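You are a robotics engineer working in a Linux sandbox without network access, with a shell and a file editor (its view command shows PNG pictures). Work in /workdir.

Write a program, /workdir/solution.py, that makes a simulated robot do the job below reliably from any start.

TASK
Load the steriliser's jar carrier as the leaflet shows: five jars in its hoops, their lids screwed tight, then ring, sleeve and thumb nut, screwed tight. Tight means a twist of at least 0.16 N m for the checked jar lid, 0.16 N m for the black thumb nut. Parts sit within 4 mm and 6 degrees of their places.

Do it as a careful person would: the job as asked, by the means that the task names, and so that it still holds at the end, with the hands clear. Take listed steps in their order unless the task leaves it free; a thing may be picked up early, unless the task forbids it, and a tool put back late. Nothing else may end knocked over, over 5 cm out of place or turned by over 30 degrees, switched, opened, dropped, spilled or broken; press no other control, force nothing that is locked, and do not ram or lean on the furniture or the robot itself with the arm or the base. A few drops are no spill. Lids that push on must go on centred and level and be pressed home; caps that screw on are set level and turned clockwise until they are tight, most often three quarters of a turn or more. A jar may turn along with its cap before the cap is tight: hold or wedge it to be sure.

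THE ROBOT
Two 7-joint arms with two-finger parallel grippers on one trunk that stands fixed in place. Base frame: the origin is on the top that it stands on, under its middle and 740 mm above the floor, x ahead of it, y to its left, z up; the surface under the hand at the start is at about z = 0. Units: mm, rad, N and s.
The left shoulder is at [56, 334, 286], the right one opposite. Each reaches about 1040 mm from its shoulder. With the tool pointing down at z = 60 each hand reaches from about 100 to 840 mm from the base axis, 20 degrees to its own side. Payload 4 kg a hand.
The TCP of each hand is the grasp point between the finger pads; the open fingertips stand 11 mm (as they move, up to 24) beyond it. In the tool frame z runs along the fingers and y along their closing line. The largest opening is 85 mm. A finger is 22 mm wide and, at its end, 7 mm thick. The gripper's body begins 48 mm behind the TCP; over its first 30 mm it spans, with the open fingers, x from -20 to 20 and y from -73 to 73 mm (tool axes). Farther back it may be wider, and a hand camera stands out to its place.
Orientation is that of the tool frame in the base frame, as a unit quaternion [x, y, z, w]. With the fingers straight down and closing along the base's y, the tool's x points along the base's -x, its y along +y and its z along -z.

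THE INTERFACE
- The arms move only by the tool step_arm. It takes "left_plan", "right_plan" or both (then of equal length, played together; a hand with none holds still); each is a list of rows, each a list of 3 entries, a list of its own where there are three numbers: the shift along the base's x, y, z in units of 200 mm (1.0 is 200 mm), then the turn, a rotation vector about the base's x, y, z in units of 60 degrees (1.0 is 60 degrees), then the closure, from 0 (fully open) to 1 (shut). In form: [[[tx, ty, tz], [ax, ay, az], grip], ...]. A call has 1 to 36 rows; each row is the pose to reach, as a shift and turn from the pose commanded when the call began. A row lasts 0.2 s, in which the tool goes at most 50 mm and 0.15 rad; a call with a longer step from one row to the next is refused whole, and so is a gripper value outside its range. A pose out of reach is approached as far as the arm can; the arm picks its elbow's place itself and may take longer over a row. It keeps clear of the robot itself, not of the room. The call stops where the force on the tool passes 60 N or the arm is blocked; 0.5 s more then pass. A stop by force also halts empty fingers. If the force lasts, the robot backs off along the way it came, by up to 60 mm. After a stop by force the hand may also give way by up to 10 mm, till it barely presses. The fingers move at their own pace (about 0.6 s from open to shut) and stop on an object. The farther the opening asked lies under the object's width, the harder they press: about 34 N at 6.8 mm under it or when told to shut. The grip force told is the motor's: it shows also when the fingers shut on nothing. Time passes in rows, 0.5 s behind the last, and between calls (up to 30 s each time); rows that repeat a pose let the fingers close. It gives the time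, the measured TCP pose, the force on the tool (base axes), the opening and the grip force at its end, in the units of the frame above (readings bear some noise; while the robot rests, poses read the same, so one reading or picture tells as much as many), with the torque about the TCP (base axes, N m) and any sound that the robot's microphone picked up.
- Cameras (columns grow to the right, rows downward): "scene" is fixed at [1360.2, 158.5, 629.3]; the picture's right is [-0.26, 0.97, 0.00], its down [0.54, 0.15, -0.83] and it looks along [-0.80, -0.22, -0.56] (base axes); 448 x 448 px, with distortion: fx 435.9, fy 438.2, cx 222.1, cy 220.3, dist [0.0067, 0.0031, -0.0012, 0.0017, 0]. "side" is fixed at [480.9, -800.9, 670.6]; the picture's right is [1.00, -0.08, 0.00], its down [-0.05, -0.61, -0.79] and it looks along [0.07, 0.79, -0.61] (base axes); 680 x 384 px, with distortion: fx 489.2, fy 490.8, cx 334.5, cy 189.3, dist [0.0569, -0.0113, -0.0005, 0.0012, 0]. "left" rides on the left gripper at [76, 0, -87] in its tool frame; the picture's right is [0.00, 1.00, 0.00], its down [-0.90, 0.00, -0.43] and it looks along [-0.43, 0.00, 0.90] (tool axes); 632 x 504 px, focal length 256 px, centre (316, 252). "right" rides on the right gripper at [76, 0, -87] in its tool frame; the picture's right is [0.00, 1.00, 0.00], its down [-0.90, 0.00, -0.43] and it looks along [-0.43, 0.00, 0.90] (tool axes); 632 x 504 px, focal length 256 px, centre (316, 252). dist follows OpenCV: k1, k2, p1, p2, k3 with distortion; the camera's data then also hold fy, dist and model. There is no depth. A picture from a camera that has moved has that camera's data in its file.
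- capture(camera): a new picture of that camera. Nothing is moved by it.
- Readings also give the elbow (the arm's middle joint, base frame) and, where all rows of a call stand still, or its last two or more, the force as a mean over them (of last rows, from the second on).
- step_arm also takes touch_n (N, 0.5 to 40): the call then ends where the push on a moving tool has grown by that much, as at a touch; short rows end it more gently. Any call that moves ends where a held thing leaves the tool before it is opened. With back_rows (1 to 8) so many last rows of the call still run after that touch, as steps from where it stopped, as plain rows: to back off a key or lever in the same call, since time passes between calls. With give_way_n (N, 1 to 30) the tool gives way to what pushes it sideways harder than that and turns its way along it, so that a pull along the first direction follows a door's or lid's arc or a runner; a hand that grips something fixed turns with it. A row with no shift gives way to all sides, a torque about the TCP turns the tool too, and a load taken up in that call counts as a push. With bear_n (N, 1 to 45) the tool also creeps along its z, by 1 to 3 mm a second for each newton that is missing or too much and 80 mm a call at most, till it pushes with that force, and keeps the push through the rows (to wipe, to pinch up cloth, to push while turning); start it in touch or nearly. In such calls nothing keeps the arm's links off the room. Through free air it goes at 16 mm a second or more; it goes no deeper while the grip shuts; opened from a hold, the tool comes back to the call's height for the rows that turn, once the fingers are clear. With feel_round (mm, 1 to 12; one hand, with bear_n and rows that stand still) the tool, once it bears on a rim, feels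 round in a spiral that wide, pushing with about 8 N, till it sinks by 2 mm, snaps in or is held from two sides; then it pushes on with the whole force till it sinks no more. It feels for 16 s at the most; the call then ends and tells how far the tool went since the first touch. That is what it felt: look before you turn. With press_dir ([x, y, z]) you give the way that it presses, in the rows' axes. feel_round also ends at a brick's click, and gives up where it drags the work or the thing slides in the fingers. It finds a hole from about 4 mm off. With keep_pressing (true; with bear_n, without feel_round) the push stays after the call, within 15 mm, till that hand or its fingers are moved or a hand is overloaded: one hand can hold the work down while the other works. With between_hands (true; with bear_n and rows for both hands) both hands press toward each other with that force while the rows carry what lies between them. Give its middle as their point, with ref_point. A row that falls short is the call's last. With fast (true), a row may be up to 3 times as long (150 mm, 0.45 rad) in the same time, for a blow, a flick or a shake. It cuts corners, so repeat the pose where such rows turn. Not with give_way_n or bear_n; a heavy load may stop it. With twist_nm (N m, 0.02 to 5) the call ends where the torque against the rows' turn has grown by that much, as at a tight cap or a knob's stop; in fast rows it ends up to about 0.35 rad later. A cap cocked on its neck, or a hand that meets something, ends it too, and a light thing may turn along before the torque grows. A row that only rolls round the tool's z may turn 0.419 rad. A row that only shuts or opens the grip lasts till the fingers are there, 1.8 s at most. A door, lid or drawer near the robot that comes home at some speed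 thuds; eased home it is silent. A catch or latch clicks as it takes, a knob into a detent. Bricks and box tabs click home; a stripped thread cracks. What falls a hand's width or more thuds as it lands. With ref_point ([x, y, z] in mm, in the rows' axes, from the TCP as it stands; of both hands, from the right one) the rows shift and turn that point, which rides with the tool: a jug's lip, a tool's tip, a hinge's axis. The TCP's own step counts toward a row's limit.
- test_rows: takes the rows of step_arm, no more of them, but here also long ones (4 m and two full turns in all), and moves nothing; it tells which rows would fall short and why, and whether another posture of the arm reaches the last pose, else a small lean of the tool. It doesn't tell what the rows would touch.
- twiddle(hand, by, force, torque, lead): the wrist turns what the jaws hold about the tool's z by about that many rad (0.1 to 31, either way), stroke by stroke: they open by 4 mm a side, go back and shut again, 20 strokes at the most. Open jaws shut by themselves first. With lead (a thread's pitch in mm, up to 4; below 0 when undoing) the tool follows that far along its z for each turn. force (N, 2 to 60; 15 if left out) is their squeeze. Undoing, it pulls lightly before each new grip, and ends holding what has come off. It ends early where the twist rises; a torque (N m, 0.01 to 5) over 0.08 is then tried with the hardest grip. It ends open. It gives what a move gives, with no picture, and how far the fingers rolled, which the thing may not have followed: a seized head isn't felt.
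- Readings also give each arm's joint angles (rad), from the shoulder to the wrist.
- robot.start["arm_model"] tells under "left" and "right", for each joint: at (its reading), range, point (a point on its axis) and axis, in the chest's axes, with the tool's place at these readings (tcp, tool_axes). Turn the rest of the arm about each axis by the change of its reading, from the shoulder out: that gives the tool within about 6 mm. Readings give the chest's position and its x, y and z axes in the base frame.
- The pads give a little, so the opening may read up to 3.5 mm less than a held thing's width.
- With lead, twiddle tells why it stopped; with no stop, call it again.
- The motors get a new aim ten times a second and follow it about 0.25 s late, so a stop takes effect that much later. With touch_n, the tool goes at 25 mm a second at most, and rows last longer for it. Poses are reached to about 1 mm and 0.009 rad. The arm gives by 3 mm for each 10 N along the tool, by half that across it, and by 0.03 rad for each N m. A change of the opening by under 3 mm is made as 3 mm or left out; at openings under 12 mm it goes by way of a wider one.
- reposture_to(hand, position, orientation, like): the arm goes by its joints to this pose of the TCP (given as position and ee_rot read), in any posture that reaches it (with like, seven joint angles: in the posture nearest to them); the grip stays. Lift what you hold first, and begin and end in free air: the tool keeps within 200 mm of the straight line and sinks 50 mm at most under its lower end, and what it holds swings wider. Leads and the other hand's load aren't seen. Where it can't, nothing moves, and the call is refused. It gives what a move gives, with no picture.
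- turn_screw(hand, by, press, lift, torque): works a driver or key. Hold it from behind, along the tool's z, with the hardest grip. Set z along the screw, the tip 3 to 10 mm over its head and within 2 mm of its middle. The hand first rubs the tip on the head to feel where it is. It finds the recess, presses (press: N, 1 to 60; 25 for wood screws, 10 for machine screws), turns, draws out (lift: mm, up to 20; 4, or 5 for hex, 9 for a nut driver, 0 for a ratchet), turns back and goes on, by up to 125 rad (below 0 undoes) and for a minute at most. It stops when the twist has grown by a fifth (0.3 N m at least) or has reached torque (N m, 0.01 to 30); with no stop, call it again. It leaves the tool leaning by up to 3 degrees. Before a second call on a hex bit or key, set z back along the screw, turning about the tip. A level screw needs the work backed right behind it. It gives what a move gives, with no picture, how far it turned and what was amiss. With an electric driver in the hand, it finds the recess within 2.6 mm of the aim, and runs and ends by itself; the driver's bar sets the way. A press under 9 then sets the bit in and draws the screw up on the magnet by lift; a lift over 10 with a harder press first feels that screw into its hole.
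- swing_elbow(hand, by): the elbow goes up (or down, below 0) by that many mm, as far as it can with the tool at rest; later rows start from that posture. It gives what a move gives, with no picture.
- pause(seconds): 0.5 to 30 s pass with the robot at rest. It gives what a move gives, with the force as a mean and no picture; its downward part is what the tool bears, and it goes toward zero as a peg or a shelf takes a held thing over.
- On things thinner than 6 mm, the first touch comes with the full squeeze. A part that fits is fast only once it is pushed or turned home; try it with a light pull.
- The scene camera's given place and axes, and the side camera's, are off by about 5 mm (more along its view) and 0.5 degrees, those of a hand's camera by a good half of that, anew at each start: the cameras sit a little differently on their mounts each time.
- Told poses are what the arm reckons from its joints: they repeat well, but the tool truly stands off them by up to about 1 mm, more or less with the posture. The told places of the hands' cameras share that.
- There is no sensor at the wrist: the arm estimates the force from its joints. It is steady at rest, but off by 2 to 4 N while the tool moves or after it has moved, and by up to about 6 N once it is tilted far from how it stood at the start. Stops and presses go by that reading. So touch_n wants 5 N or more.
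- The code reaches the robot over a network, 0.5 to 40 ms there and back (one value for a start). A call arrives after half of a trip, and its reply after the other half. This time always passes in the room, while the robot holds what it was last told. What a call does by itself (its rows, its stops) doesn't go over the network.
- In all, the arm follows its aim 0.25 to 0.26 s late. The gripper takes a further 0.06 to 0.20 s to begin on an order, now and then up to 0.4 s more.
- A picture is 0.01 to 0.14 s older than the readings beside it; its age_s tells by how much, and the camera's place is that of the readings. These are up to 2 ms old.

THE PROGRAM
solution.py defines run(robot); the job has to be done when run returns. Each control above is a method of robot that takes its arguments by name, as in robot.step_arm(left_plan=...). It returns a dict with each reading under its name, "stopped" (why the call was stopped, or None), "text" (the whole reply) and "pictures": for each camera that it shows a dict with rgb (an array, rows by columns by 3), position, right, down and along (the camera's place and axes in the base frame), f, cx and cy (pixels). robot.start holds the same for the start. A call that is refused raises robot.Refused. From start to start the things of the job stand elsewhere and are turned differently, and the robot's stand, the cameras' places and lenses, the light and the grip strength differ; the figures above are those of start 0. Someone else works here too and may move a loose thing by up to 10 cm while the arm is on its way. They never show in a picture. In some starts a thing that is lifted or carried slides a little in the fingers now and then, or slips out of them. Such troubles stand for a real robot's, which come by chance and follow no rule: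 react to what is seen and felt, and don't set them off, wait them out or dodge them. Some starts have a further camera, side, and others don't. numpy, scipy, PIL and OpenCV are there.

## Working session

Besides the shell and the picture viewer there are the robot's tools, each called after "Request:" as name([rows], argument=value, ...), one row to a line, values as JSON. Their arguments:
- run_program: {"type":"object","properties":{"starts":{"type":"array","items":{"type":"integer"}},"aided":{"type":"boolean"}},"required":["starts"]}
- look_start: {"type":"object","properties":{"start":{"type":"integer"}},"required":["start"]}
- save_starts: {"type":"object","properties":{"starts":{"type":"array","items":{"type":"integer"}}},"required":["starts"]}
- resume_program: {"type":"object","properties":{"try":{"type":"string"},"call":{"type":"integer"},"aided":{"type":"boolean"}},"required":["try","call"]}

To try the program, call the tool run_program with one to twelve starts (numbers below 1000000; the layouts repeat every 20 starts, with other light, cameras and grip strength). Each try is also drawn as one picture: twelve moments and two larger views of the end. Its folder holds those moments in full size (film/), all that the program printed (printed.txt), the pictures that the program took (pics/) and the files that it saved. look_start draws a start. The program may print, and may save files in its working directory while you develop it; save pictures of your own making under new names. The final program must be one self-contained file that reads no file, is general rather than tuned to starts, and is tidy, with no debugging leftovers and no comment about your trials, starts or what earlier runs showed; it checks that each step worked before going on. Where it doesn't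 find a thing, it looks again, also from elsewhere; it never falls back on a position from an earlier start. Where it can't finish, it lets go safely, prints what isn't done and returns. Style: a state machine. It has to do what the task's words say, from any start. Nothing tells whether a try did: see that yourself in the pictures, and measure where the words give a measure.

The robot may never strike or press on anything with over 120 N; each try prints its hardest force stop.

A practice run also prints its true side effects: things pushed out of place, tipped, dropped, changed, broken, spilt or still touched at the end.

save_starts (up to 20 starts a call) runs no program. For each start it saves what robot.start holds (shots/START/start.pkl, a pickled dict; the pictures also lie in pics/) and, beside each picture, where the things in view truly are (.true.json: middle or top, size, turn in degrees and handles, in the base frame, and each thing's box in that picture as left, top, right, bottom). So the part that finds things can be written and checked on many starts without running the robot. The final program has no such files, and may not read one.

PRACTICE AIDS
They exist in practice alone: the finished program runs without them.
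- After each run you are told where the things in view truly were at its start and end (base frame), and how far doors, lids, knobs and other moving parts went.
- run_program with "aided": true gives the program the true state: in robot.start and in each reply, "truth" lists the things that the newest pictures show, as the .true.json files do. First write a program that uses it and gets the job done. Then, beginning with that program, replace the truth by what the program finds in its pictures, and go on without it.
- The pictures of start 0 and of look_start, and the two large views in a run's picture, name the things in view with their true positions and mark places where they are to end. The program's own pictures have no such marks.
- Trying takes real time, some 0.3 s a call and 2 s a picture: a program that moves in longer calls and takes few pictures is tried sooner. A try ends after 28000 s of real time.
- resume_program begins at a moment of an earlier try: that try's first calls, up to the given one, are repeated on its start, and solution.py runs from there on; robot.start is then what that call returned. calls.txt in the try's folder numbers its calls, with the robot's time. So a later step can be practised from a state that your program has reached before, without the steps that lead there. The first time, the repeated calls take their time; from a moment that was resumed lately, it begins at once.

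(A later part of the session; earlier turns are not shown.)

```bash
cd /workdir && cat src/a_geom.py src/b_world.py
```

```text
"""Loads the steriliser's jar carrier: five jars, their lids, then ring, sleeve and thumb nut.

The hands' cameras find the carrier by the holes in its plate and the parts by their outlines. Each part is measured
from close by, carried low, checked in the fingers and lowered until it is felt to rest in its place. A lid is screwed
down and then tightened while the other hand holds its jar. The states of the job are the methods of Job.

Lengths are in mm, angles in rad and twists in N m; places are in the base frame unless told otherwise.
"""

import itertools
import math

import cv2
import numpy as np
from scipy import ndimage, sparse
from scipy.optimize import least_squares
from scipy.sparse.csgraph import dijkstra
from scipy.spatial.transform import Rotation

# ---------------------------------------------------------------- geometry

UP = np.array([0.0, 0.0, 1.0])
FINGERS_DOWN = np.diag([-1.0, 1.0, -1.0])
LENS = np.array([76.0, 0.0, -87.0])
LENS_AXES = np.array([[0, -0.9022, -0.4313], [1, 0, 0], [0, -0.4313, 0.9022]])


def vec(*values):
    return np.array(values, float)


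def unit(v):
    return np.asarray(v, float) / max(np.linalg.norm(v), 1e-12)


def norm(v):
    return float(np.linalg.norm(v))


def rot(rotvec):
    return Rotation.from_rotvec(rotvec).as_matrix()


def rotvec(matrix):
    return Rotation.from_matrix(matrix).as_rotvec()


def heading(angle):
    return vec(math.cos(angle), math.sin(angle), 0)


def bearing(v):
    return math.atan2(v[1], v[0])


def wrap(angle):
    return (angle + np.pi) % (2 * np.pi) - np.pi


def at_height(p, z):
    return vec(p[0], p[1], z)


def gap(a, b):
    """Distance between two places as seen from above."""
    return math.hypot(a[0] - b[0], a[1] - b[1])


def angle_between(a, b):
    return math.acos(float(np.clip(unit(a) @ unit(b), -1, 1)))


def swing(a, b):
    """The smallest rotation that takes direction a to direction b."""
    axis = np.cross(a, b)
    if norm(axis) < 1e-9:
        return np.eye(3) if np.dot(a, b) > 0 else rot(np.pi * across(a)[0])
    return rot(unit(axis) * angle_between(a, b))


def across(axis):
    """Two unit vectors at right angles to an axis and to each other."""
    u = unit(np.cross(axis, UP if abs(unit(axis)[2]) < 0.9 else vec(0, -1, 0)))
    return u, np.cross(unit(axis), u)


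def tool(yaw, pitch=0.0):
    """Fingers down with the camera looking along yaw; pitch lifts the fingertips that way."""
    return rot(yaw * UP) @ rot(vec(0, -pitch, 0)) @ FINGERS_DOWN


def skew(v):
    return np.array([[0, -v[2], v[1]], [v[2], 0, -v[0]], [-v[1], v[0], 0]], float)


class Chain:
    """Kinematics of one seven-joint arm, for many postures at once."""

    def __init__(self, model, chest):
        self.low, self.high = np.array(model["range"]).T
        self.axes = np.array([unit(a) for a in model["axis"]])
        self.points = np.array(model["point"]) + chest
        self.tcp = np.array(model["tcp"]) + chest
        self.frame = Rotation.from_matrix(np.array(model["tool_axes"]).T).as_matrix()
        p, R, points, axes = self.forward(-np.array(model["at"]))
        self.tcp, self.frame, self.points, self.axes = p[0], R[0], points[0], axes[0]
        self.shoulder = at_height(self.points[0], self.points[1][2])
        self.upper, self.fore = np.diff(self.points[[1, 3, 5], 2])
        self.hand = self.tcp[2] - self.points[5][2]
        self.signs = np.sign(self.axes.sum(1))

    def forward(self, q):
        """Tool place and axes, and a point and direction on each joint's axis."""
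        q = np.atleast_2d(q)
        R, t = np.tile(np.eye(3), (len(q), 1, 1)), np.zeros((len(q), 3))
        points, axes = np.empty((len(q), 7, 3)), np.empty((len(q), 7, 3))
        sin, cos = np.sin(q)[:, :, None, None], np.cos(q)[:, :, None, None]
        for i in range(7):
            points[:, i], axes[:, i] = R @ self.points[i] + t, R @ self.axes[i]
            K = skew(self.axes[i])
            R = R @ (np.eye(3) + sin[:, i] * K + (1 - cos[:, i]) * (K @ K))
            t = points[:, i] - R @ self.points[i]
        return R @ self.tcp + t, R @ self.frame, points, axes

    def refine(self, q, p, R, rounds=8):
        """The postures nearest to q that reach the pose, and which of them truly do."""
        q = np.atleast_2d(q).copy()
        for i in range(rounds + 1):
            tcp, frame, points, axes = self.forward(q)
            turn = Rotation.from_matrix(R @ frame.transpose(0, 2, 1)).as_rotvec()
            miss = np.hstack([(p - tcp) / 300, turn])
            good = np.abs(miss).max(1) < 2e-4
            if good.all() or i == rounds:
                break
            J = np.concatenate([np.cross(axes, tcp[:, None] - points) / 300, axes], axis=2)
            step = (J @ np.linalg.solve(J.transpose(0, 2, 1) @ J + 1e-5 * np.eye(6), miss[..., None]))[..., 0]
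            q += step * np.minimum(1, 0.5 / np.maximum(np.abs(step).max(1, keepdims=True), 1e-9))
        return q, good

    def slack(self, q):
        """How far the nearest joint is from its end."""
        return np.minimum(q - self.low, self.high - q).min(-1)

    def postures(self, p, R, swivels=np.radians(np.arange(-90, 91, 15))):
        """Postures that reach the pose, with the elbow swung to several places."""
        reach = p - self.hand * R[:, 2] - self.shoulder
        d = norm(reach)
        if not 235 < d < self.upper + self.fore - 4:
            return np.empty((0, 7))
        line = reach / d
        high = unit(UP - line[2] * line)
        along = (d * d + self.upper ** 2 - self.fore ** 2) / (2 * d)
        out = math.sqrt(self.upper ** 2 - along ** 2)
        upper = (along * line + out * (np.cos(swivels)[:, None] * high
                                       + np.sin(swivels)[:, None] * np.cross(line, high))) / self.upper
        fore = (reach - self.upper * upper) / self.fore
        hinge = np.cross(upper, fore)
        hinge /= np.linalg.norm(hinge, axis=1, keepdims=True)
        first = euler_zyz(np.stack([np.cross(hinge, upper), hinge, upper], axis=2))
        last = euler_zyz(np.stack([np.cross(hinge, fore), hinge, fore], axis=1) @ R @ self.frame.T)
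        bend = np.arccos(np.clip((upper * fore).sum(1), -1, 1))
        q = np.column_stack([first, bend, last])
        leaning_back = q * vec(1, -1, 1, 1, 1, 1, 1) + vec(np.pi, 0, np.pi, 0, 0, 0, 0)
        q = np.where((np.abs(q[:, 2]) > 2.4)[:, None], leaning_back, q)
        q, good = self.refine(wrap(q * self.signs), p, R)
        return q[good & (self.slack(q) > 0.04)]


def euler_zyz(R):
    return np.column_stack([np.arctan2(R[:, 1, 2], R[:, 0, 2]), np.arccos(np.clip(R[:, 2, 2], -1, 1)),
                            np.arctan2(R[:, 2, 1], -R[:, 2, 0])])


# ---------------------------------------------------------------- the things and the room they take

SIZES = {"jar": (27.0, 66.0), "lid": (26.0, 10.5), "ring": (74.0, 22.0), "sleeve": (10.0, 40.0), "nut": (16.0, 17.0),
         "post": (4.0, 70.0)}
COUNTS = {"jar": 5, "lid": 5, "ring": 1, "sleeve": 1, "nut": 1}
HUB_RADIUS, RING_THICKNESS, COLLAR_RADIUS = 11.0, 3.0, 8.5
BOARD_TOP, BOARD_HALF = 12.0, vec(345, 170)
PLATE_TOP, PLATE_RADIUS = 20.4, 103.0
HOOP_TOP, HOOP_RADIUS, HOOP_CIRCLE = 48.0, 33.0, 66.0
POST_TOP, POST_RADIUS = 171.0, 4.0
SEATS = {"jar": PLATE_TOP, "lid": 80.3, "ring": 88.3, "sleeve": 110.3, "nut": 159.0}
ENTRIES = {"jar": HOOP_TOP, "lid": 86.4, "ring": POST_TOP, "sleeve": POST_TOP, "nut": POST_TOP, "post": POST_TOP}
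SCREWED_DOWN = {"lid": 77.8, "nut": 150.6}
LEAFLET_SIZE, LEAFLET_LEAN = vec(420, 193, 265), 133.0
EASY_REACH, TABLE_SIDE, SHELF_TOP = 695.0, 625.0, 385.0
FIFTH = 2 * np.pi / 5
TIGHT = 0.16


class Trouble(Exception):
    """A step did not work out."""


class Thing:
    """A round part: its middle, its axis (foot to top), its turn about the vertical and its slot in the carrier.

    Of a lid or the nut it is also noted whether it is screwed down, and the twist that it has withstood.
    """

    def __init__(self, kind, centre, axis=UP, spin=0.0, slot=None):
        self.kind, self.centre, self.axis, self.spin = kind, np.array(centre, float), unit(axis), spin
        self.radius, self.height = SIZES[kind]
        self.slot, self.screwed, self.twist = slot, False, 0.0

    @property
    def fitted(self):
        return self.slot is not None

    @property
    def tight(self):
        return self.twist >= TIGHT

    @property
    def flat(self):
        return self.kind in ("lid", "nut", "ring")

    @property
    def tilt(self):
        return angle_between(self.axis, UP)

    @property
    def leaning(self):
        return abs(math.sin(2 * self.tilt)) > 0.38

    @property
    def lying(self):
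        return self.tilt > 0.7 and not self.flat

    @property
    def overturned(self):
        return self.tilt > 2.1 and self.flat

    @property
    def sense(self):
        return -1 if self.overturned else 1

    @property
    def look(self):
        """The name of its outline; a sleeve with one end raised shows that end as a standing one does."""
        return "lying " + self.kind if self.lying and (self.kind == "jar" or self.tilt > 1.35) else self.kind

    @property
    def top(self):
        return self.centre + self.axis * self.height / 2

    @property
    def foot(self):
        return self.centre - self.axis * self.height / 2

    @property
    def grip_width(self):
        return 2 * (HUB_RADIUS if self.kind == "ring" else self.radius)

    def moved(self, R, shift):
        spin = bearing(swing(UP, R @ self.axis).T @ R @ swing(UP, self.axis) @ heading(self.spin))
        return Thing(self.kind, R @ self.centre + shift, R @ self.axis, spin)

    def levelled(self, floor):
        """The same thing standing on a floor with the end that is lower now."""
        return Thing(self.kind, at_height(self.centre, floor + self.height / 2), self.sense * UP, self.spin)

    def held_from(self, pose):
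        """The same thing in the frame of a tool pose."""
        return self.moved(pose[1].T, -pose[1].T @ pose[0])

    def adopt(self, other):
        self.centre, self.axis, self.spin = other.centre, other.axis, other.spin

    def cylinders(self):
        if self.kind != "ring":
            return [(self.centre, self.axis, self.radius, self.height / 2)]
        return [(self.centre, self.axis, HUB_RADIUS, self.height / 2),
                (self.foot + self.axis * RING_THICKNESS / 2, self.axis, self.radius, RING_THICKNESS / 2)]

    def shell(self):
        """Points on the outside, for clearance checks."""
        rims = [circle(c + a * h * end, a, r, 12 if r < 40 else 30)
                for c, a, r, h in self.cylinders() for end in ((-1, 0, 1) if h > 10 else (-1, 1))]
        return np.vstack(rims + [self.foot[None]])


def circle(centre, axis, radius, count):
    u, v = across(axis)
    t = np.arange(count)[:, None] * 2 * np.pi / count
    return centre + radius * (np.cos(t) * u + np.sin(t) * v)


class Flat:
    """The place and turn of something that stands level: carrier, board or leaflet."""

    def __init__(self, x, y, yaw):
        self.centre, self.yaw = vec(x, y, 0), float(yaw)

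    def to_base(self, local):
        return np.asarray(local) @ rot(self.yaw * UP).T + self.centre

    def to_local(self, points):
        return (np.asarray(points) - self.centre) @ rot(self.yaw * UP)


def box_distance(local, half):
    d = np.abs(local) - half
    return np.linalg.norm(np.maximum(d, 0), axis=-1) + np.minimum(d.max(-1), 0)


class World:
    """What is known of the table."""

    def __init__(self):
        self.things = []
        self.carrier = self.board = self.leaflet = None
        self.pegs = []

    def of(self, kind, fitted=None):
        return [t for t in self.things if t.kind == kind and fitted in (None, t.fitted)]

    def fitted(self):
        return [t for t in self.things if t.fitted]

    def in_slot(self, kind, slot):
        return next((t for t in self.of(kind) if t.slot == slot), None)

    def free_slots(self, kind):
        return [slot for slot in range(COUNTS[kind]) if self.in_slot(kind, slot) is None]

    def hoop(self, slot):
        return self.carrier.centre + HOOP_CIRCLE * heading(self.carrier.yaw + slot * FIFTH)

    def seat(self, kind, slot):
        """A part as it stands when it has just been set in its slot."""
        place = self.hoop(slot) if kind in ("jar", "lid") else self.carrier.centre
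        if kind == "lid" and self.in_slot("jar", slot):
            place = self.in_slot("jar", slot).centre
        return Thing(kind, at_height(place, SEATS[kind] + SIZES[kind][1] / 2), UP, self.carrier.yaw, slot)

    def move_carrier(self, carrier):
        """Takes a new place of the carrier over, for the parts in it as well."""
        old = self.carrier or carrier
        self.carrier = Flat(*carrier.centre[:2], old.yaw + wrap(5 * (carrier.yaw - old.yaw)) / 5)
        R = rot((self.carrier.yaw - old.yaw) * UP)
        for thing in self.fitted():
            thing.adopt(thing.moved(R, carrier.centre - R @ old.centre))

    def ring_turn(self, ring):
        """How far the ring's spokes are turned from the hoops."""
        return wrap(5 * (ring.spin - self.carrier.yaw)) / 5

    def within_board(self, p):
        """How far a place lies inside the board's edge; below zero outside."""
        return -float(box_distance(self.board.to_local(p)[:2], BOARD_HALF))

    def floor(self, p):
        return BOARD_TOP if self.within_board(p) > 0 else 0.0

    def distance(self, points, skip=()):
        """Distance of points from the nearest thing; skip may name things, "floor" and "carrier"."""
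        shapes = [(vec(-90, 0, 330), unit(vec(-0.3, 0, 1)), 75, 400), (vec(0, 0, 45), UP, 75, 45)]
        shapes += [c for t in self.things if t not in skip for c in t.cylinders()]
        shapes += [(at_height(peg, 19), UP, 5, 7) for peg in self.pegs]
        if self.carrier is not None and "carrier" not in skip:
            standing = [(self.carrier.centre, PLATE_RADIUS, PLATE_TOP), (self.carrier.centre, POST_RADIUS, POST_TOP)]
            standing += [(self.hoop(slot), HOOP_RADIUS, HOOP_TOP) for slot in range(COUNTS["jar"])]
            shapes += [(at_height(place, top / 2), UP, radius, top / 2) for place, radius, top in standing]
        centres, axes, radii, halves = (np.array(column) for column in zip(*shapes))
        flat = points.reshape(-1, 3)
        along = flat @ axes.T - (centres * axes).sum(1)
        square = (flat ** 2).sum(1)[:, None] - 2 * flat @ centres.T + (centres ** 2).sum(1)
        side, end = np.sqrt(np.maximum(square - along ** 2, 0)) - radii, np.abs(along) - halves
        d = np.where((side > 0) & (end > 0), np.sqrt(side ** 2 + end ** 2), np.maximum(side, end)).min(1)
        d = np.minimum(d, np.maximum(TABLE_SIDE - np.abs(flat[:, 1]), flat[:, 2] - SHELF_TOP))
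        if "floor" not in skip:
            d = np.minimum(d, flat[:, 2])
            if self.board is not None:
                d = np.minimum(d, box_distance(self.board.to_local(flat), vec(*BOARD_HALF, BOARD_TOP)))
        return np.minimum(d, self.leaflet_distance(flat)).reshape(points.shape[:-1])
< truncated lines 379-467 >
...s after start, up to end."""
    turn = rotvec(end[1] @ start[1].T)
    return [(start[0] + (end[0] - start[0]) * k / count, rot(turn * k / count) @ start[1])
            for k in range(1, count + 1)]


def steps_between(start, end, shift, turn):
    return int(max(norm(end[0] - start[0]) / shift, norm(rotvec(end[1] @ start[1].T)) / turn)) + 1


class Rig:
    """The robot with its newest reading."""

    def __init__(self, robot, world):
        self.robot, self.world, self.reading = robot, world, robot.start
        self.hands = [Hand(self, "left"), Hand(self, "right")]

    def call(self, name, **arguments):
        try:
            reply = getattr(self.robot, name)(**arguments)
        except self.robot.Refused as refusal:
            raise Trouble("%s was refused: %s" % (name, refusal))
        self.reading = {**self.reading, **reply}
        return reply


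class Hand:
    """One arm: where it can go without touching anything, and moving it there."""

    def __init__(self, rig, side):
        self.rig, self.world, self.side = rig, rig.world, side
        self.chain = Chain(rig.reading["arm_model"][side], np.array(rig.reading["chest position"]))
        self.aim, self.asked = self.pose, self.opening
        self.load = self.held = None
        self.mount = np.zeros(6)
        way = 1 if side == "left" else -1
        self.parked = min(self.chain.postures(vec(300, 500 * way, 410), tool(-0.6 * way)), key=lambda q: abs(q[2]))
        self.random = np.random.default_rng(0)

    def read(self, name):
        return np.array(self.rig.reading["%s_%s" % (self.side, name)], float)

    @property
    def pose(self):
        return self.read("position"), Rotation.from_quat(self.read("ee_rot")).as_matrix()

    @property
    def joints(self):
        return self.read("joint angles")

    @property
    def opening(self):
        return float(self.read("gripper_width"))

    def twist_about(self, place):
        """The torque on the tool about the vertical through a place."""
        return float((self.read("torque") + np.cross((self.pose[0] - place) / 1000, self.read("wrist_force")))[2])

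    @property
    def carried(self):
        return self.held.moved(self.pose[1], self.pose[0])

    def take(self, thing):
        """Notes that the fingers have closed on a thing, which centres it between them."""
        self.load, self.held = thing, thing.held_from(self.pose)
        spin = self.carried.spin
        self.held.centre[1], self.held.axis = 0, unit(self.held.axis * (1, 0, 1))
        self.held = Thing(thing.kind, self.carried.centre, self.carried.axis, spin).held_from(self.pose)

    def take_by_its_end(self):
        """Grips a load anew that has slid until the fingers caught a thinner part; it may hang by its very top."""
        self.set_opening(self.opening - SQUEEZE)
        held = self.held
        hanging = held.centre + held.axis * ((UP * fingertip(self.opening) - held.top) @ held.axis)
        self.held = Thing(held.kind, hanging, held.axis, held.spin)

    @property
    def presses(self):
        return self.read("gripper_force") > 2

    def grips(self, thing):
        """Whether the fingers press on something as wide as this thing."""
        return self.read("gripper_force") > 10 and -4 < self.opening - thing.grip_width < 3

    def look(self):
        return View(self.rig.call("capture", camera=self.side)["pictures"][self.side], self.mount, self.opening)

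    @property
    def other(self):
        return next(hand for hand in self.rig.hands if hand is not self)

    def spheres(self, q, opening=None):
        p, R, points, _ = self.chain.forward(q)
        hand = hand_spheres(self.opening if opening is None else opening)
        links, radii = link_spheres(points)
        return p[:, None] + hand[:, :3] @ R.transpose(0, 2, 1), hand[:, 3], links, radii

    def link_room(self, q, beside=None):
        """Room from the arm's links to the things and to the robot itself, the other arm being parked or beside."""
        hand, hand_radii, links, radii = self.spheres(q)
        room = (self.world.distance(links[:, 6:]) - radii[6:]).min(1)
        big = hand_radii >= 15
        moving, moving_radii = np.hstack([links[:, 6:], hand[:, big]]), np.r_[radii[6:], hand_radii[big]]
        own = np.linalg.norm(moving[:, 11:, None] - links[:, None, :8], axis=-1) - moving_radii[11:, None] - radii[:8]
        theirs, _, their_links, _ = self.other.spheres(self.other.parked if beside is None else beside)
        fixed = np.vstack([their_links[0], theirs[0, big]])
        fixed_radii = np.r_[radii[:6] - 10, radii[6:] + 25, hand_radii[big] + 25]
        apart = np.linalg.norm(moving[:, :, None] - fixed, axis=-1) - moving_radii[:, None] - fixed_radii
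        return np.minimum(room, np.minimum(own.min((1, 2)) + 10, apart.min((1, 2))))

    def travel_room(self, q):
        """Room of the whole arm with its load."""
        p, R, _, _ = self.chain.forward(q)
        hand = hand_spheres(self.opening)
        if self.load is not None:
            hand = np.vstack([hand, np.pad(self.held.shell(), ((0, 0), (0, 1)))])
        points = p[:, None] + hand[:, :3] @ R.transpose(0, 2, 1)
        room = (self.world.distance(points, [self.load]) - hand[:, 3]).min(1)
        return np.minimum(room, self.link_room(q, self.other.joints))

    def follow(self, q, poses, spare=1.0):
        """Of postures at the first pose, those that get along straight lines through the others with some spare."""
        start = q = q[self.link_room(q) > 2 + 5 * spare] if len(q) else q
        slack = self.chain.slack(q)
        for a, b in zip(poses, poses[1:]):
            for p, R in between(a, b, steps_between(a, b, 60, 0.5)):
                if not len(q):
                    break
                q, good = self.chain.refine(q, p, R)
                good &= (self.chain.slack(q) > 0.05 + 0.07 * spare) & (q[:, 3] > 0.25 + 0.2 * spare)
                good &= self.link_room(q) > 2 + 5 * spare
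                start, q, slack = start[good], q[good], np.minimum(slack, self.chain.slack(q))[good]
        return start, slack

    def posture_for(self, poses, origin=None):
        """The best posture from which to go through these poses, and its cost; None where there is none."""
        q, slack = self.follow(self.chain.postures(*poses[0]), poses)
        if not len(q):
            return None, math.inf
        origin = self.joints if origin is None else origin
        change = np.abs(q - origin)
        cost = (change.max(1) + 0.15 * change.sum(1) + 0.8 * np.abs(q[:, 2]) + 6 * np.maximum(0.3 - slack, 0)
                + 3 * np.maximum(0.7 - q[:, 3], 0) + np.maximum(50 - self.link_room(q), 0) / 25)
        return q[cost.argmin()], float(cost.min())

    def trace(self, poses, **stops):
        """Passes through poses, one in each row; tells whether a stop that was asked for ended that."""
        grip = float(np.clip(1 - self.asked / FULL_OPENING, 0, 1))
        for first in range(0, len(poses), 36):
            part, (p, R) = poses[first:first + 36], self.aim
            rows = [[((q - p) / 200).tolist(), (rotvec(S @ R.T) / (np.pi / 3)).tolist(), grip] for q, S in part]
            stopped = self.rig.call("step_arm", **{self.side + "_plan": rows}, **stops)["stopped"]
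            if not stops and not stopped and not self.is_at(part[-1]):
                self.rig.call("pause", seconds=1.0)
            missed = not stops and not self.is_at(part[-1])
            self.aim = self.pose if stopped or missed else part[-1]
            if missed or stopped and (not stops or self.load is not None and "left the tool" in stopped):
                raise Trouble("the %s hand did not get where it was sent (%s)" % (self.side, stopped))
            if stopped:
                return True
        return False

    def is_at(self, pose):
        return norm(self.pose[0] - pose[0]) < 3.5 and norm(rotvec(self.pose[1] @ pose[1].T)) < 0.04

    def line(self, p=None, R=None, opening=None, pace=45.0, turn=0.14, dwell=0, **stops):
        goal = (self.aim[0] if p is None else np.array(p, float), self.aim[1] if R is None else R)
        self.asked = self.asked if opening is None else float(np.clip(opening, 0, FULL_OPENING))
        return self.trace(between(self.aim, goal, steps_between(self.aim, goal, pace, turn)) + [goal] * dwell, **stops)

    def set_opening(self, opening):
        self.line(opening=opening, dwell=1, twist_nm=2)

    def reach(self, pose):
        """Brings the open fingers round a thing, and stops if they meet it."""
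        if self.line(*pose, pace=8, touch_n=10) and norm(self.pose[0] - pose[0]) > 3:
            raise Trouble("the %s fingers met something on their way" % self.side)

    def lower(self, z):
        """Goes down to a height, or until the load rests on something."""
        self.line(at_height(self.aim[0], z), pace=5, touch_n=6)

    def push(self, **means):
        """Bears lightly on the load, and then stays wherever that has taken the hand."""
        self.line(bear_n=8, **means)
        self.assume(self.joints, self.pose)

    def grip(self, thing):
        self.set_opening(thing.grip_width - SQUEEZE)
        if not self.grips(thing):
            raise Trouble("the %s fingers did not close on the %s" % (self.side, thing.kind))

    def let_go(self, back=RETREAT):
        """Opens the fingers and draws them back along themselves, and off the post if they are round that."""
        if self.presses:
            self.set_opening(self.opening + 11)
        self.load = None
        p = self.aim[0] - back * self.aim[1][:, 2]
        if self.world.carrier is not None and gap(p, self.world.carrier.centre) < 25:
            p[2] = max(p[2], POST_TOP + 44)
        if self.line(p, pace=30, twist_nm=2):
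            self.line(p, pace=30, twist_nm=2)

    def free_between(self, a, b, room):
        """Whether the way keeps the wanted room, or near its two ends at least the room that there is."""
        count = int(np.abs(b - a).max() / 0.12 + np.abs(b - a)[:4].max() / 0.03) + 2
        q = np.linspace(a, b, count)
        moved = np.linalg.norm(self.chain.forward(q)[0][:, None] - room[0], axis=-1)
        needed = np.minimum(room[2], (room[1] + 0.025 * min(room[2], 6) * moved).min(1))
        return all((self.travel_room(q[i::4]) >= needed[i::4]).all() for i in range(min(4, count)))

    def raised(self, q, lift):
        """A posture like q with the hand higher, or as much of that as the arm allows."""
        p, R, _, _ = self.chain.forward(q)
        up, good = self.chain.refine(q, p[0] + UP * lift, R[0], 14)
        if good[0] and self.chain.slack(up)[0] > 0.08 and up[0, 3] > 0.25:
            return up[0]
        return q - vec(0, np.sign(q[1]) * lift / max(gap(p[0], self.chain.shoulder), 300), 0, 0, 0, 0, 0)

    def route(self, goal, margin):
        """Postures to pass on a free way to the goal posture."""
        start = self.joints
        ends = np.array([start, goal])
        room = (self.chain.forward(ends)[0], self.travel_room(ends) - (1 if margin > 2 else 5), margin)
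        if room[1][1] < -4 * (margin <= 2):
            return None

        def shortened(way):
            kept = [way[0]]
            for here, after in zip(way[1:], way[2:]):
                if not self.free_between(kept[-1], after, room):
                    kept.append(here)
            return kept[1:] + [goal]

        if self.free_between(start, goal, room):
            return [goal]
        heights = room[0][:, 2]
        for level in sorted(set(heights.max() + vec(0, 45, 100)) | {240, 300, 370, 440}):
            tops = [self.raised(q, level - z) if level > z + 10 else q for q, z in zip((start, goal), heights)]
            way = [start, *tops, goal]
            if all(a is b or self.free_between(a, b, room) for a, b in zip(way, way[1:])):
                return shortened(way)
        way = self.explored(start, goal, room)
        return way and shortened(way)

    def explored(self, start, goal, room):
        """A way found by growing short free steps at random from both ends until they can be joined, or None."""
        trees = [[[q]] + [[q, up] for up in (self.raised(q, lift) for lift in (40, 120, 240))
                          if self.free_between(q, up, room)] for q in (start, goal)]
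        for k in range(400):
            own, other = trees[k % 2], trees[1 - k % 2]
            aim = (start + goal) / 2 + self.random.normal(size=7) * vec(0.9, 0.6, 0.9, 0.6, 0.8, 0.7, 1)
            way = min(own, key=lambda way: norm(way[-1] - aim))
            q = way[-1] + 0.5 * unit(aim - way[-1])
            if self.chain.slack(q) > 0.1 and q[3] > 0.3 and self.free_between(way[-1], q, room):
                own.append(way + [q])
                rest = min(other, key=lambda way: norm(way[-1] - q))
                if self.free_between(q, rest[-1], room):
                    return (own[-1] + rest[::-1])[::-1 if k % 2 else 1]
        return None

    def travel(self, goal):
        """Goes to a posture through free air, in pieces short enough to be followed as planned."""
        way = self.route(goal, 25) or self.route(goal, 14) or self.route(goal, 6) or self.route(goal, 1)
        if way is None:
            raise Trouble("the %s arm has no free way" % self.side)
        for q in way:
            start = self.joints
            if np.abs(q - start).max() < 0.01:
                continue
            for piece in np.linspace(start, q, self.pieces(start, q) + 1)[1:]:
                p, R, _, _ = self.chain.forward(piece)
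                self.assume(piece, (p[0], R[0]))

    def assume(self, q, pose):
        """Goes by the joints to a pose, in the posture nearest to q."""
        stopped = self.rig.call("reposture_to", hand=self.side, position=pose[0].tolist(), like=q.tolist(),
                                orientation=Rotation.from_matrix(pose[1]).as_quat().tolist())["stopped"]
        self.aim = pose
        if stopped or norm(self.pose[0] - pose[0]) > 4:
            self.aim = self.pose
            raise Trouble("the %s arm was held up on its way (%s)" % (self.side, stopped))

    def pieces(self, a, b):
        for count in range(1, 6):
            path = self.chain.forward(np.linspace(a, b, 8 * count + 1))[0]
            parts = [path[8 * i:8 * i + 9] for i in range(count)]
            if all(np.linalg.norm(part - np.linspace(part[0], part[-1], 9), axis=1).max() < 130
                   and part[:, 2].min() > min(part[0, 2], part[-1, 2]) - 30 for part in parts):
                return count
        return 6

    def park(self):
        if norm(self.pose[0] - self.chain.forward(self.parked)[0][0]) > 10:
            self.travel(self.parked)

    def go(self, poses):
        """Goes to the first of these poses in a posture from which the others can be reached."""
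        q, _ = self.posture_for(poses)
        if q is None:
            raise Trouble("the %s hand cannot reach there" % self.side)
        self.travel(q)
```

Request:
resume_program(try="034_start200", call=220, aided=true)

```text
start 200: the program ran to its end; ended at 743 s after 267 calls; force stops 0; side effects: none; picture: runs/038_start200/film.png
truly, at the start (base frame, mm): jar carrier middle [463.0, -10.0, 92.0], turned 45.0 degrees; small rillettes jar middle [308.0, -126.0, 45.0], turned 91.0 degrees; small rillettes jar middle [258.0, -248.0, 45.0], turned -28.0 degrees; small rillettes jar middle [488.0, -219.0, 45.0], turned 45.0 degrees; small rillettes jar middle [329.0, -309.0, 45.0], turned -168.0 degrees; small rillettes jar middle [357.0, -207.0, 45.0], turned 15.0 degrees; clamping ring middle [567.0, 197.0, 23.0], turned 42.0 degrees; wooden sleeve middle [865.0, 90.0, 20.0], turned 64.0 degrees; checked jar lid middle [555.0, -159.0, 17.0], turned 45.0 degrees; checked jar lid middle [631.0, -111.0, 17.0], turned -144.0 degrees; checked jar lid middle [685.0, 77.0, 17.0], turned -48.0 degrees; checked jar lid middle [761.0, -11.0, 15.0], turned -89.0 degrees; checked jar lid middle [787.0, 316.0, 5.0], turned -33.0 degrees; black thumb nut middle [705.0, 252.0, 11.0], turned -80.0 degrees; jar board middle [488.0, -35.0, 13.0], turned 45.0 degrees; leaflet middle [275.0, 186.0, 133.0], turned 42.0 degrees
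truly, at the end (base frame, mm): jar carrier middle [463.0, -10.0, 92.0], turned 45.0 degrees; small rillettes jar middle [418.0, 37.0, 53.0], turned -23.0 degrees; small rillettes jar middle [474.0, -74.0, 53.0], turned -155.0 degrees; small rillettes jar middle [493.0, 49.0, 53.0], turned -99.0 degrees; small rillettes jar middle [529.0, -20.0, 53.0], turned 36.0 degrees; small rillettes jar middle [405.0, -39.0, 53.0], turned -48.0 degrees; clamping ring middle [567.0, 197.0, 23.0], turned 42.0 degrees; wooden sleeve middle [865.0, 90.0, 20.0], turned 64.0 degrees; checked jar lid middle [405.0, -39.0, 83.0], turned 47.0 degrees; checked jar lid middle [474.0, -74.0, 83.0], turned -144.0 degrees; checked jar lid middle [418.0, 37.0, 83.0], turned 127.0 degrees; checked jar lid middle [493.0, 49.0, 83.0], turned 59.0 degrees; checked jar lid middle [529.0, -20.0, 83.0], turned 98.0 degrees; black thumb nut middle [705.0, 253.0, 11.0], turned -79.0 degrees; jar board middle [488.0, -35.0, 13.0], turned 45.0 degrees; leaflet middle [275.0, 186.0, 133.0], turned 42.0 degrees
truly, parts that move: nutcracker lever turns from 0 (shut) to 77 (open) degrees: 0 at the start, 0 to 0 on the way, 0 at the end
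DEV STOP: lids on
```

```bash
cd /workdir && grep -nE "STATE|Trouble|TROUBLE|is_down|END|cocked" runs/038_start200/log.txt | cut -c1-170 | head -90; cat runs/038_start200/printed.txt
```

```text
3:  360 STATE survey 
144:  411 STATE choose 
146:  423 STATE fetch right lid at (475.8, -85.5, 87.7), tilted 21 deg -> lid at (469.9, -193.8, 17.2), tilted 0 deg slot None lean 0
157:  433 STATE carry 
159:  437 STATE set_down 
163:  442 STATE choose 
164:  442 STATE inspect 
184:  448 STATE choose 
185:  449 STATE fetch right lid at (469.2, -193.7, 17.2), tilted 0 deg -> lid at (474.6, -72.9, 85.5), tilted 0 deg slot 4 lean 0
198:  460 STATE carry 
200:  463 STATE insert 
220:  493 STATE inspect 
240:  498 STATE choose 
241:  498 STATE screw_lid 
276:  571   is_down lid True
277:  571 STATE inspect 
297:  575 STATE choose 
299:  578 STATE inspect 
318:  583 STATE choose 
319:  584 STATE fetch left lid at (685.9, 77.8, 17.2), tilted 0 deg -> lid at (417.5, 37.0, 85.5), tilted 0 deg slot 2 lean 0
332:  594 STATE carry 
334:  599 STATE insert 
345:  604 STATE screw_lid 
371:  666   is_down lid True
372:  666 STATE inspect 
392:  670 STATE choose 
394:  676 STATE fetch right lid at (761.8, -10.2, 15.0), tilted 23 deg -> lid at (639.8, 60.6, 17.2), tilted 0 deg slot None lean 30
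406:  687 STATE carry 
408:  690 STATE set_down 
412:  695 STATE choose 
415:  700 STATE fetch left lid at (639.9, 60.7, 17.2), tilted 0 deg -> lid at (493.1, 49.5, 85.5), tilted 0 deg slot 1 lean 0
428:  713 STATE carry 
430:  718 STATE insert 
441:  724 STATE screw_lid 
467:  796   is_down lid True
468:  796 STATE inspect 
488:  801 STATE choose 
489:  802 STATE fetch left lid at (787.4, 316.3, 5.2), tilted 0 deg -> lid at (639.8, 60.6, 17.2), tilted 0 deg slot None lean 15
501:  814 STATE carry 
503:  820 STATE set_down 
507:  825 STATE choose 
508:  825 STATE fetch left lid at (639.8, 60.5, 17.2), tilted 0 deg -> lid at (528.7, -19.1, 85.5), tilted 0 deg slot 0 lean 0
520:  836 STATE carry 
522:  840 STATE insert 
533:  846 STATE screw_lid 
559:  923   is_down lid True
560:  923 STATE inspect 
580:  928 END troubles 0
DEV STOP: lids on
```

View /workdir/runs/038_start200/film.png

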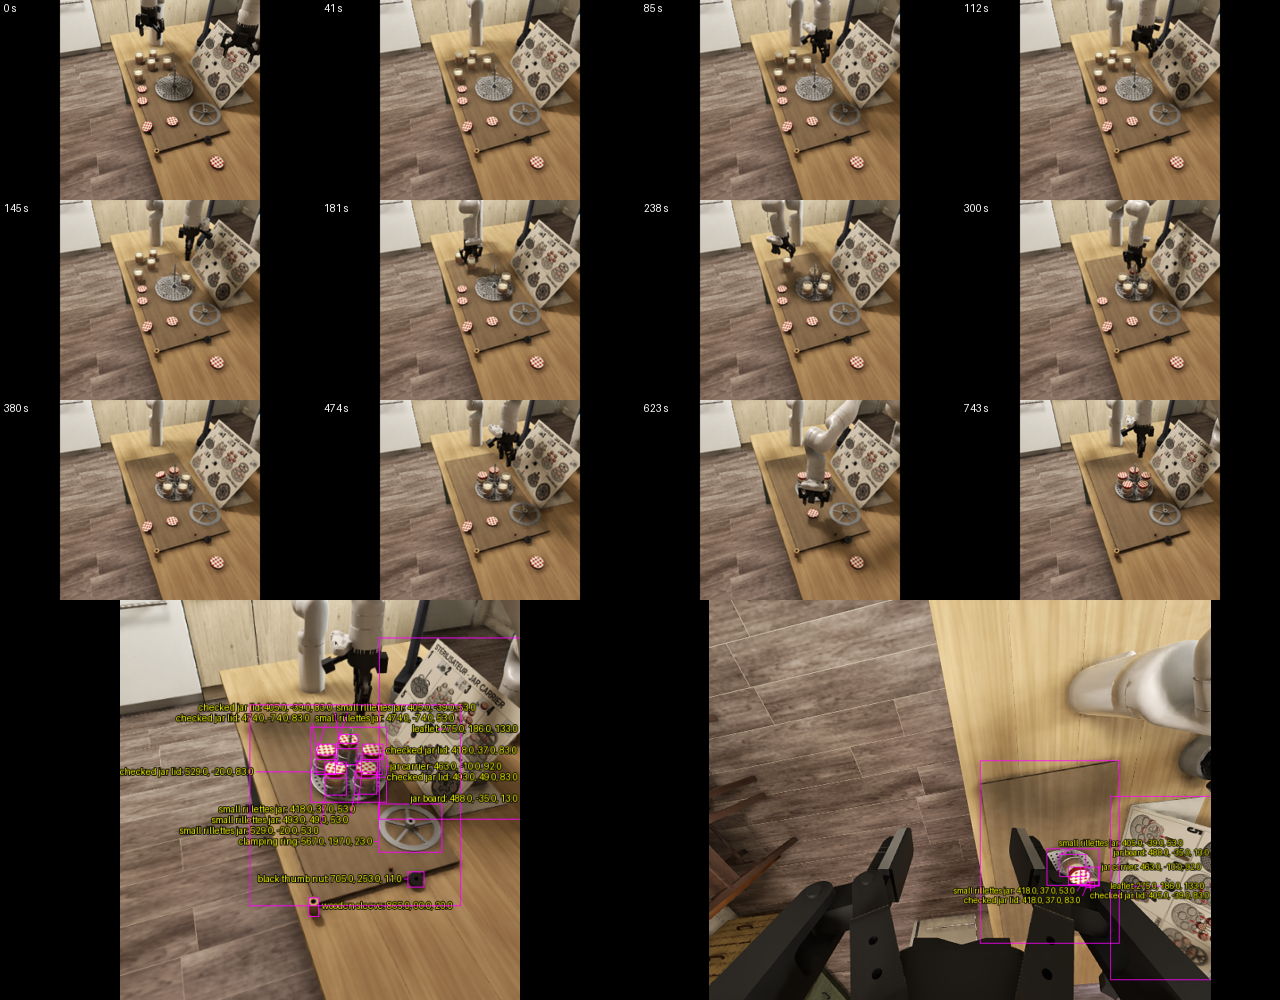

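Request:
resume_program(try="034_start200", call=237, aided=true)

```text
start 200: the program ran to its end; ended at 1110 s after 403 calls; force stops 0; side effects: none; picture: runs/039_start200/film.png
truly, at the start (base frame, mm): jar carrier middle [463.0, -10.0, 92.0], turned 45.0 degrees; small rillettes jar middle [308.0, -126.0, 45.0], turned 91.0 degrees; small rillettes jar middle [258.0, -248.0, 45.0], turned -28.0 degrees; small rillettes jar middle [488.0, -219.0, 45.0], turned 45.0 degrees; small rillettes jar middle [329.0, -309.0, 45.0], turned -168.0 degrees; small rillettes jar middle [357.0, -207.0, 45.0], turned 15.0 degrees; clamping ring middle [567.0, 197.0, 23.0], turned 42.0 degrees; wooden sleeve middle [865.0, 90.0, 20.0], turned 64.0 degrees; checked jar lid middle [555.0, -159.0, 17.0], turned 45.0 degrees; checked jar lid middle [631.0, -111.0, 17.0], turned -144.0 degrees; checked jar lid middle [685.0, 77.0, 17.0], turned -48.0 degrees; checked jar lid middle [761.0, -11.0, 15.0], turned -89.0 degrees; checked jar lid middle [787.0, 316.0, 5.0], turned -33.0 degrees; black thumb nut middle [705.0, 252.0, 11.0], turned -80.0 degrees; jar board middle [488.0, -35.0, 13.0], turned 45.0 degrees; leaflet middle [275.0, 186.0, 133.0], turned 42.0 degrees
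truly, at the end (base frame, mm): jar carrier middle [463.0, -10.0, 92.0], turned 45.0 degrees; small rillettes jar middle [418.0, 36.0, 53.0], turned -18.0 degrees; small rillettes jar middle [475.0, -76.0, 53.0], turned 144.0 degrees; small rillettes jar middle [492.0, 49.0, 53.0], turned -98.0 degrees; small rillettes jar middle [529.0, -19.0, 53.0], turned 39.0 degrees; small rillettes jar middle [405.0, -39.0, 53.0], turned -48.0 degrees; clamping ring middle [567.0, 197.0, 23.0], turned 42.0 degrees; wooden sleeve middle [865.0, 90.0, 20.0], turned 64.0 degrees; checked jar lid middle [405.0, -39.0, 83.0], turned 47.0 degrees; checked jar lid middle [529.0, -19.0, 83.0], turned -3.0 degrees; checked jar lid middle [418.0, 36.0, 83.0], turned 113.0 degrees; checked jar lid middle [492.0, 49.0, 83.0], turned 104.0 degrees; checked jar lid middle [475.0, -76.0, 83.0], turned 23.0 degrees; black thumb nut middle [705.0, 253.0, 11.0], turned -79.0 degrees; jar board middle [488.0, -35.0, 13.0], turned 45.0 degrees; leaflet middle [275.0, 186.0, 133.0], turned 42.0 degrees
truly, parts that move: cheese mill presser slides from 0 (shut) to 38 (open) mm: -0 at the start, -0 to -0 on the way, -0 at the end; cheese mill lid turns from 0 (shut) to 100 (open) degrees: -0 at the start, -0 to -0 on the way, -0 at the end
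insert: the lid has shifted in the fingers
insert: the lid does not go down in its place
DEV STOP: lids on
```

```bash
cd /workdir && grep -nE "STATE (survey|fetch|topple|recover|insert|back_off)|Trouble|TROUBLE|is_down|END|cocked" runs/039_start200/log.txt | cut -c1-170 | head -90
```

```text
3:   50 STATE survey 
149:  105 STATE fetch left lid at (686.0, 77.6, 17.2), tilted 0 deg -> lid at (417.7, 37.0, 85.5), tilted 0 deg slot 2 lean 0
164:  131 STATE insert 
201:  206   is_down lid True
224:  217 STATE fetch right lid at (761.6, -10.4, 15.0), tilted 23 deg -> lid at (639.8, 60.6, 17.2), tilted 0 deg slot None lean 30
244:  246 STATE fetch left lid at (639.9, 60.6, 17.2), tilted 0 deg -> lid at (493.2, 49.4, 85.5), tilted 0 deg slot 1 lean 0
259:  263 STATE insert 
268:  264 TROUBLE insert the lid has shifted in the fingers 
269:  264 STATE recover 
275:  276 STATE survey 
470:  345 STATE fetch left lid at (638.8, 62.2, 17.2), tilted 0 deg -> lid at (492.8, 49.4, 85.5), tilted 0 deg slot 1 lean 0
485:  361 STATE insert 
522:  433   is_down lid True
544:  439 STATE fetch left lid at (787.3, 316.4, 5.2), tilted 0 deg -> lid at (639.8, 60.6, 17.2), tilted 0 deg slot None lean 15
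565:  464 STATE fetch left lid at (640.2, 59.8, 17.2), tilted 0 deg -> lid at (474.6, -73.9, 85.5), tilted 0 deg slot 4 lean 0
579:  481 STATE insert 
616:  555   is_down lid True
639:  573 STATE fetch right lid at (391.3, -94.4, 23.5), tilted 164 deg -> lid at (335.6, -144.3, 17.2), tilted 180 deg slot None lean 180
657:  594 STATE fetch right lid at (335.3, -144.2, 17.2), tilted 180 deg -> lid at (264.9, -144.2, 52.0), tilted 60 deg slot None lean 115
672:  625 STATE topple 
675:  627 STATE survey 
850:  707 STATE fetch right lid at (278.7, -123.7, 17.2), tilted 0 deg -> lid at (279.1, -130.1, 17.2), tilted 0 deg slot None lean 0
889:  734 STATE fetch right lid at (279.0, -130.6, 17.2), tilted 0 deg -> lid at (279.1, -130.1, 17.2), tilted 0 deg slot None lean 0
907:  759 STATE fetch right lid at (278.9, -130.4, 17.2), tilted 0 deg -> lid at (279.1, -130.1, 17.2), tilted 0 deg slot None lean 0
925:  779 STATE fetch right lid at (278.9, -129.9, 17.2), tilted 0 deg -> lid at (529.3, -17.7, 85.5), tilted 0 deg slot 0 lean 0
939:  797 STATE insert 
955:  812 TROUBLE insert the lid does not go down in its place 
956:  812 STATE recover 
962:  824 STATE survey 
1156:  893 STATE fetch right lid at (281.2, -128.9, 17.2), tilted 0 deg -> lid at (528.6, -18.1, 85.5), tilted 0 deg slot 0 lean 0
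1170:  910 STATE insert 
1207:  976   is_down lid True
1228:  981 END troubles 2
```

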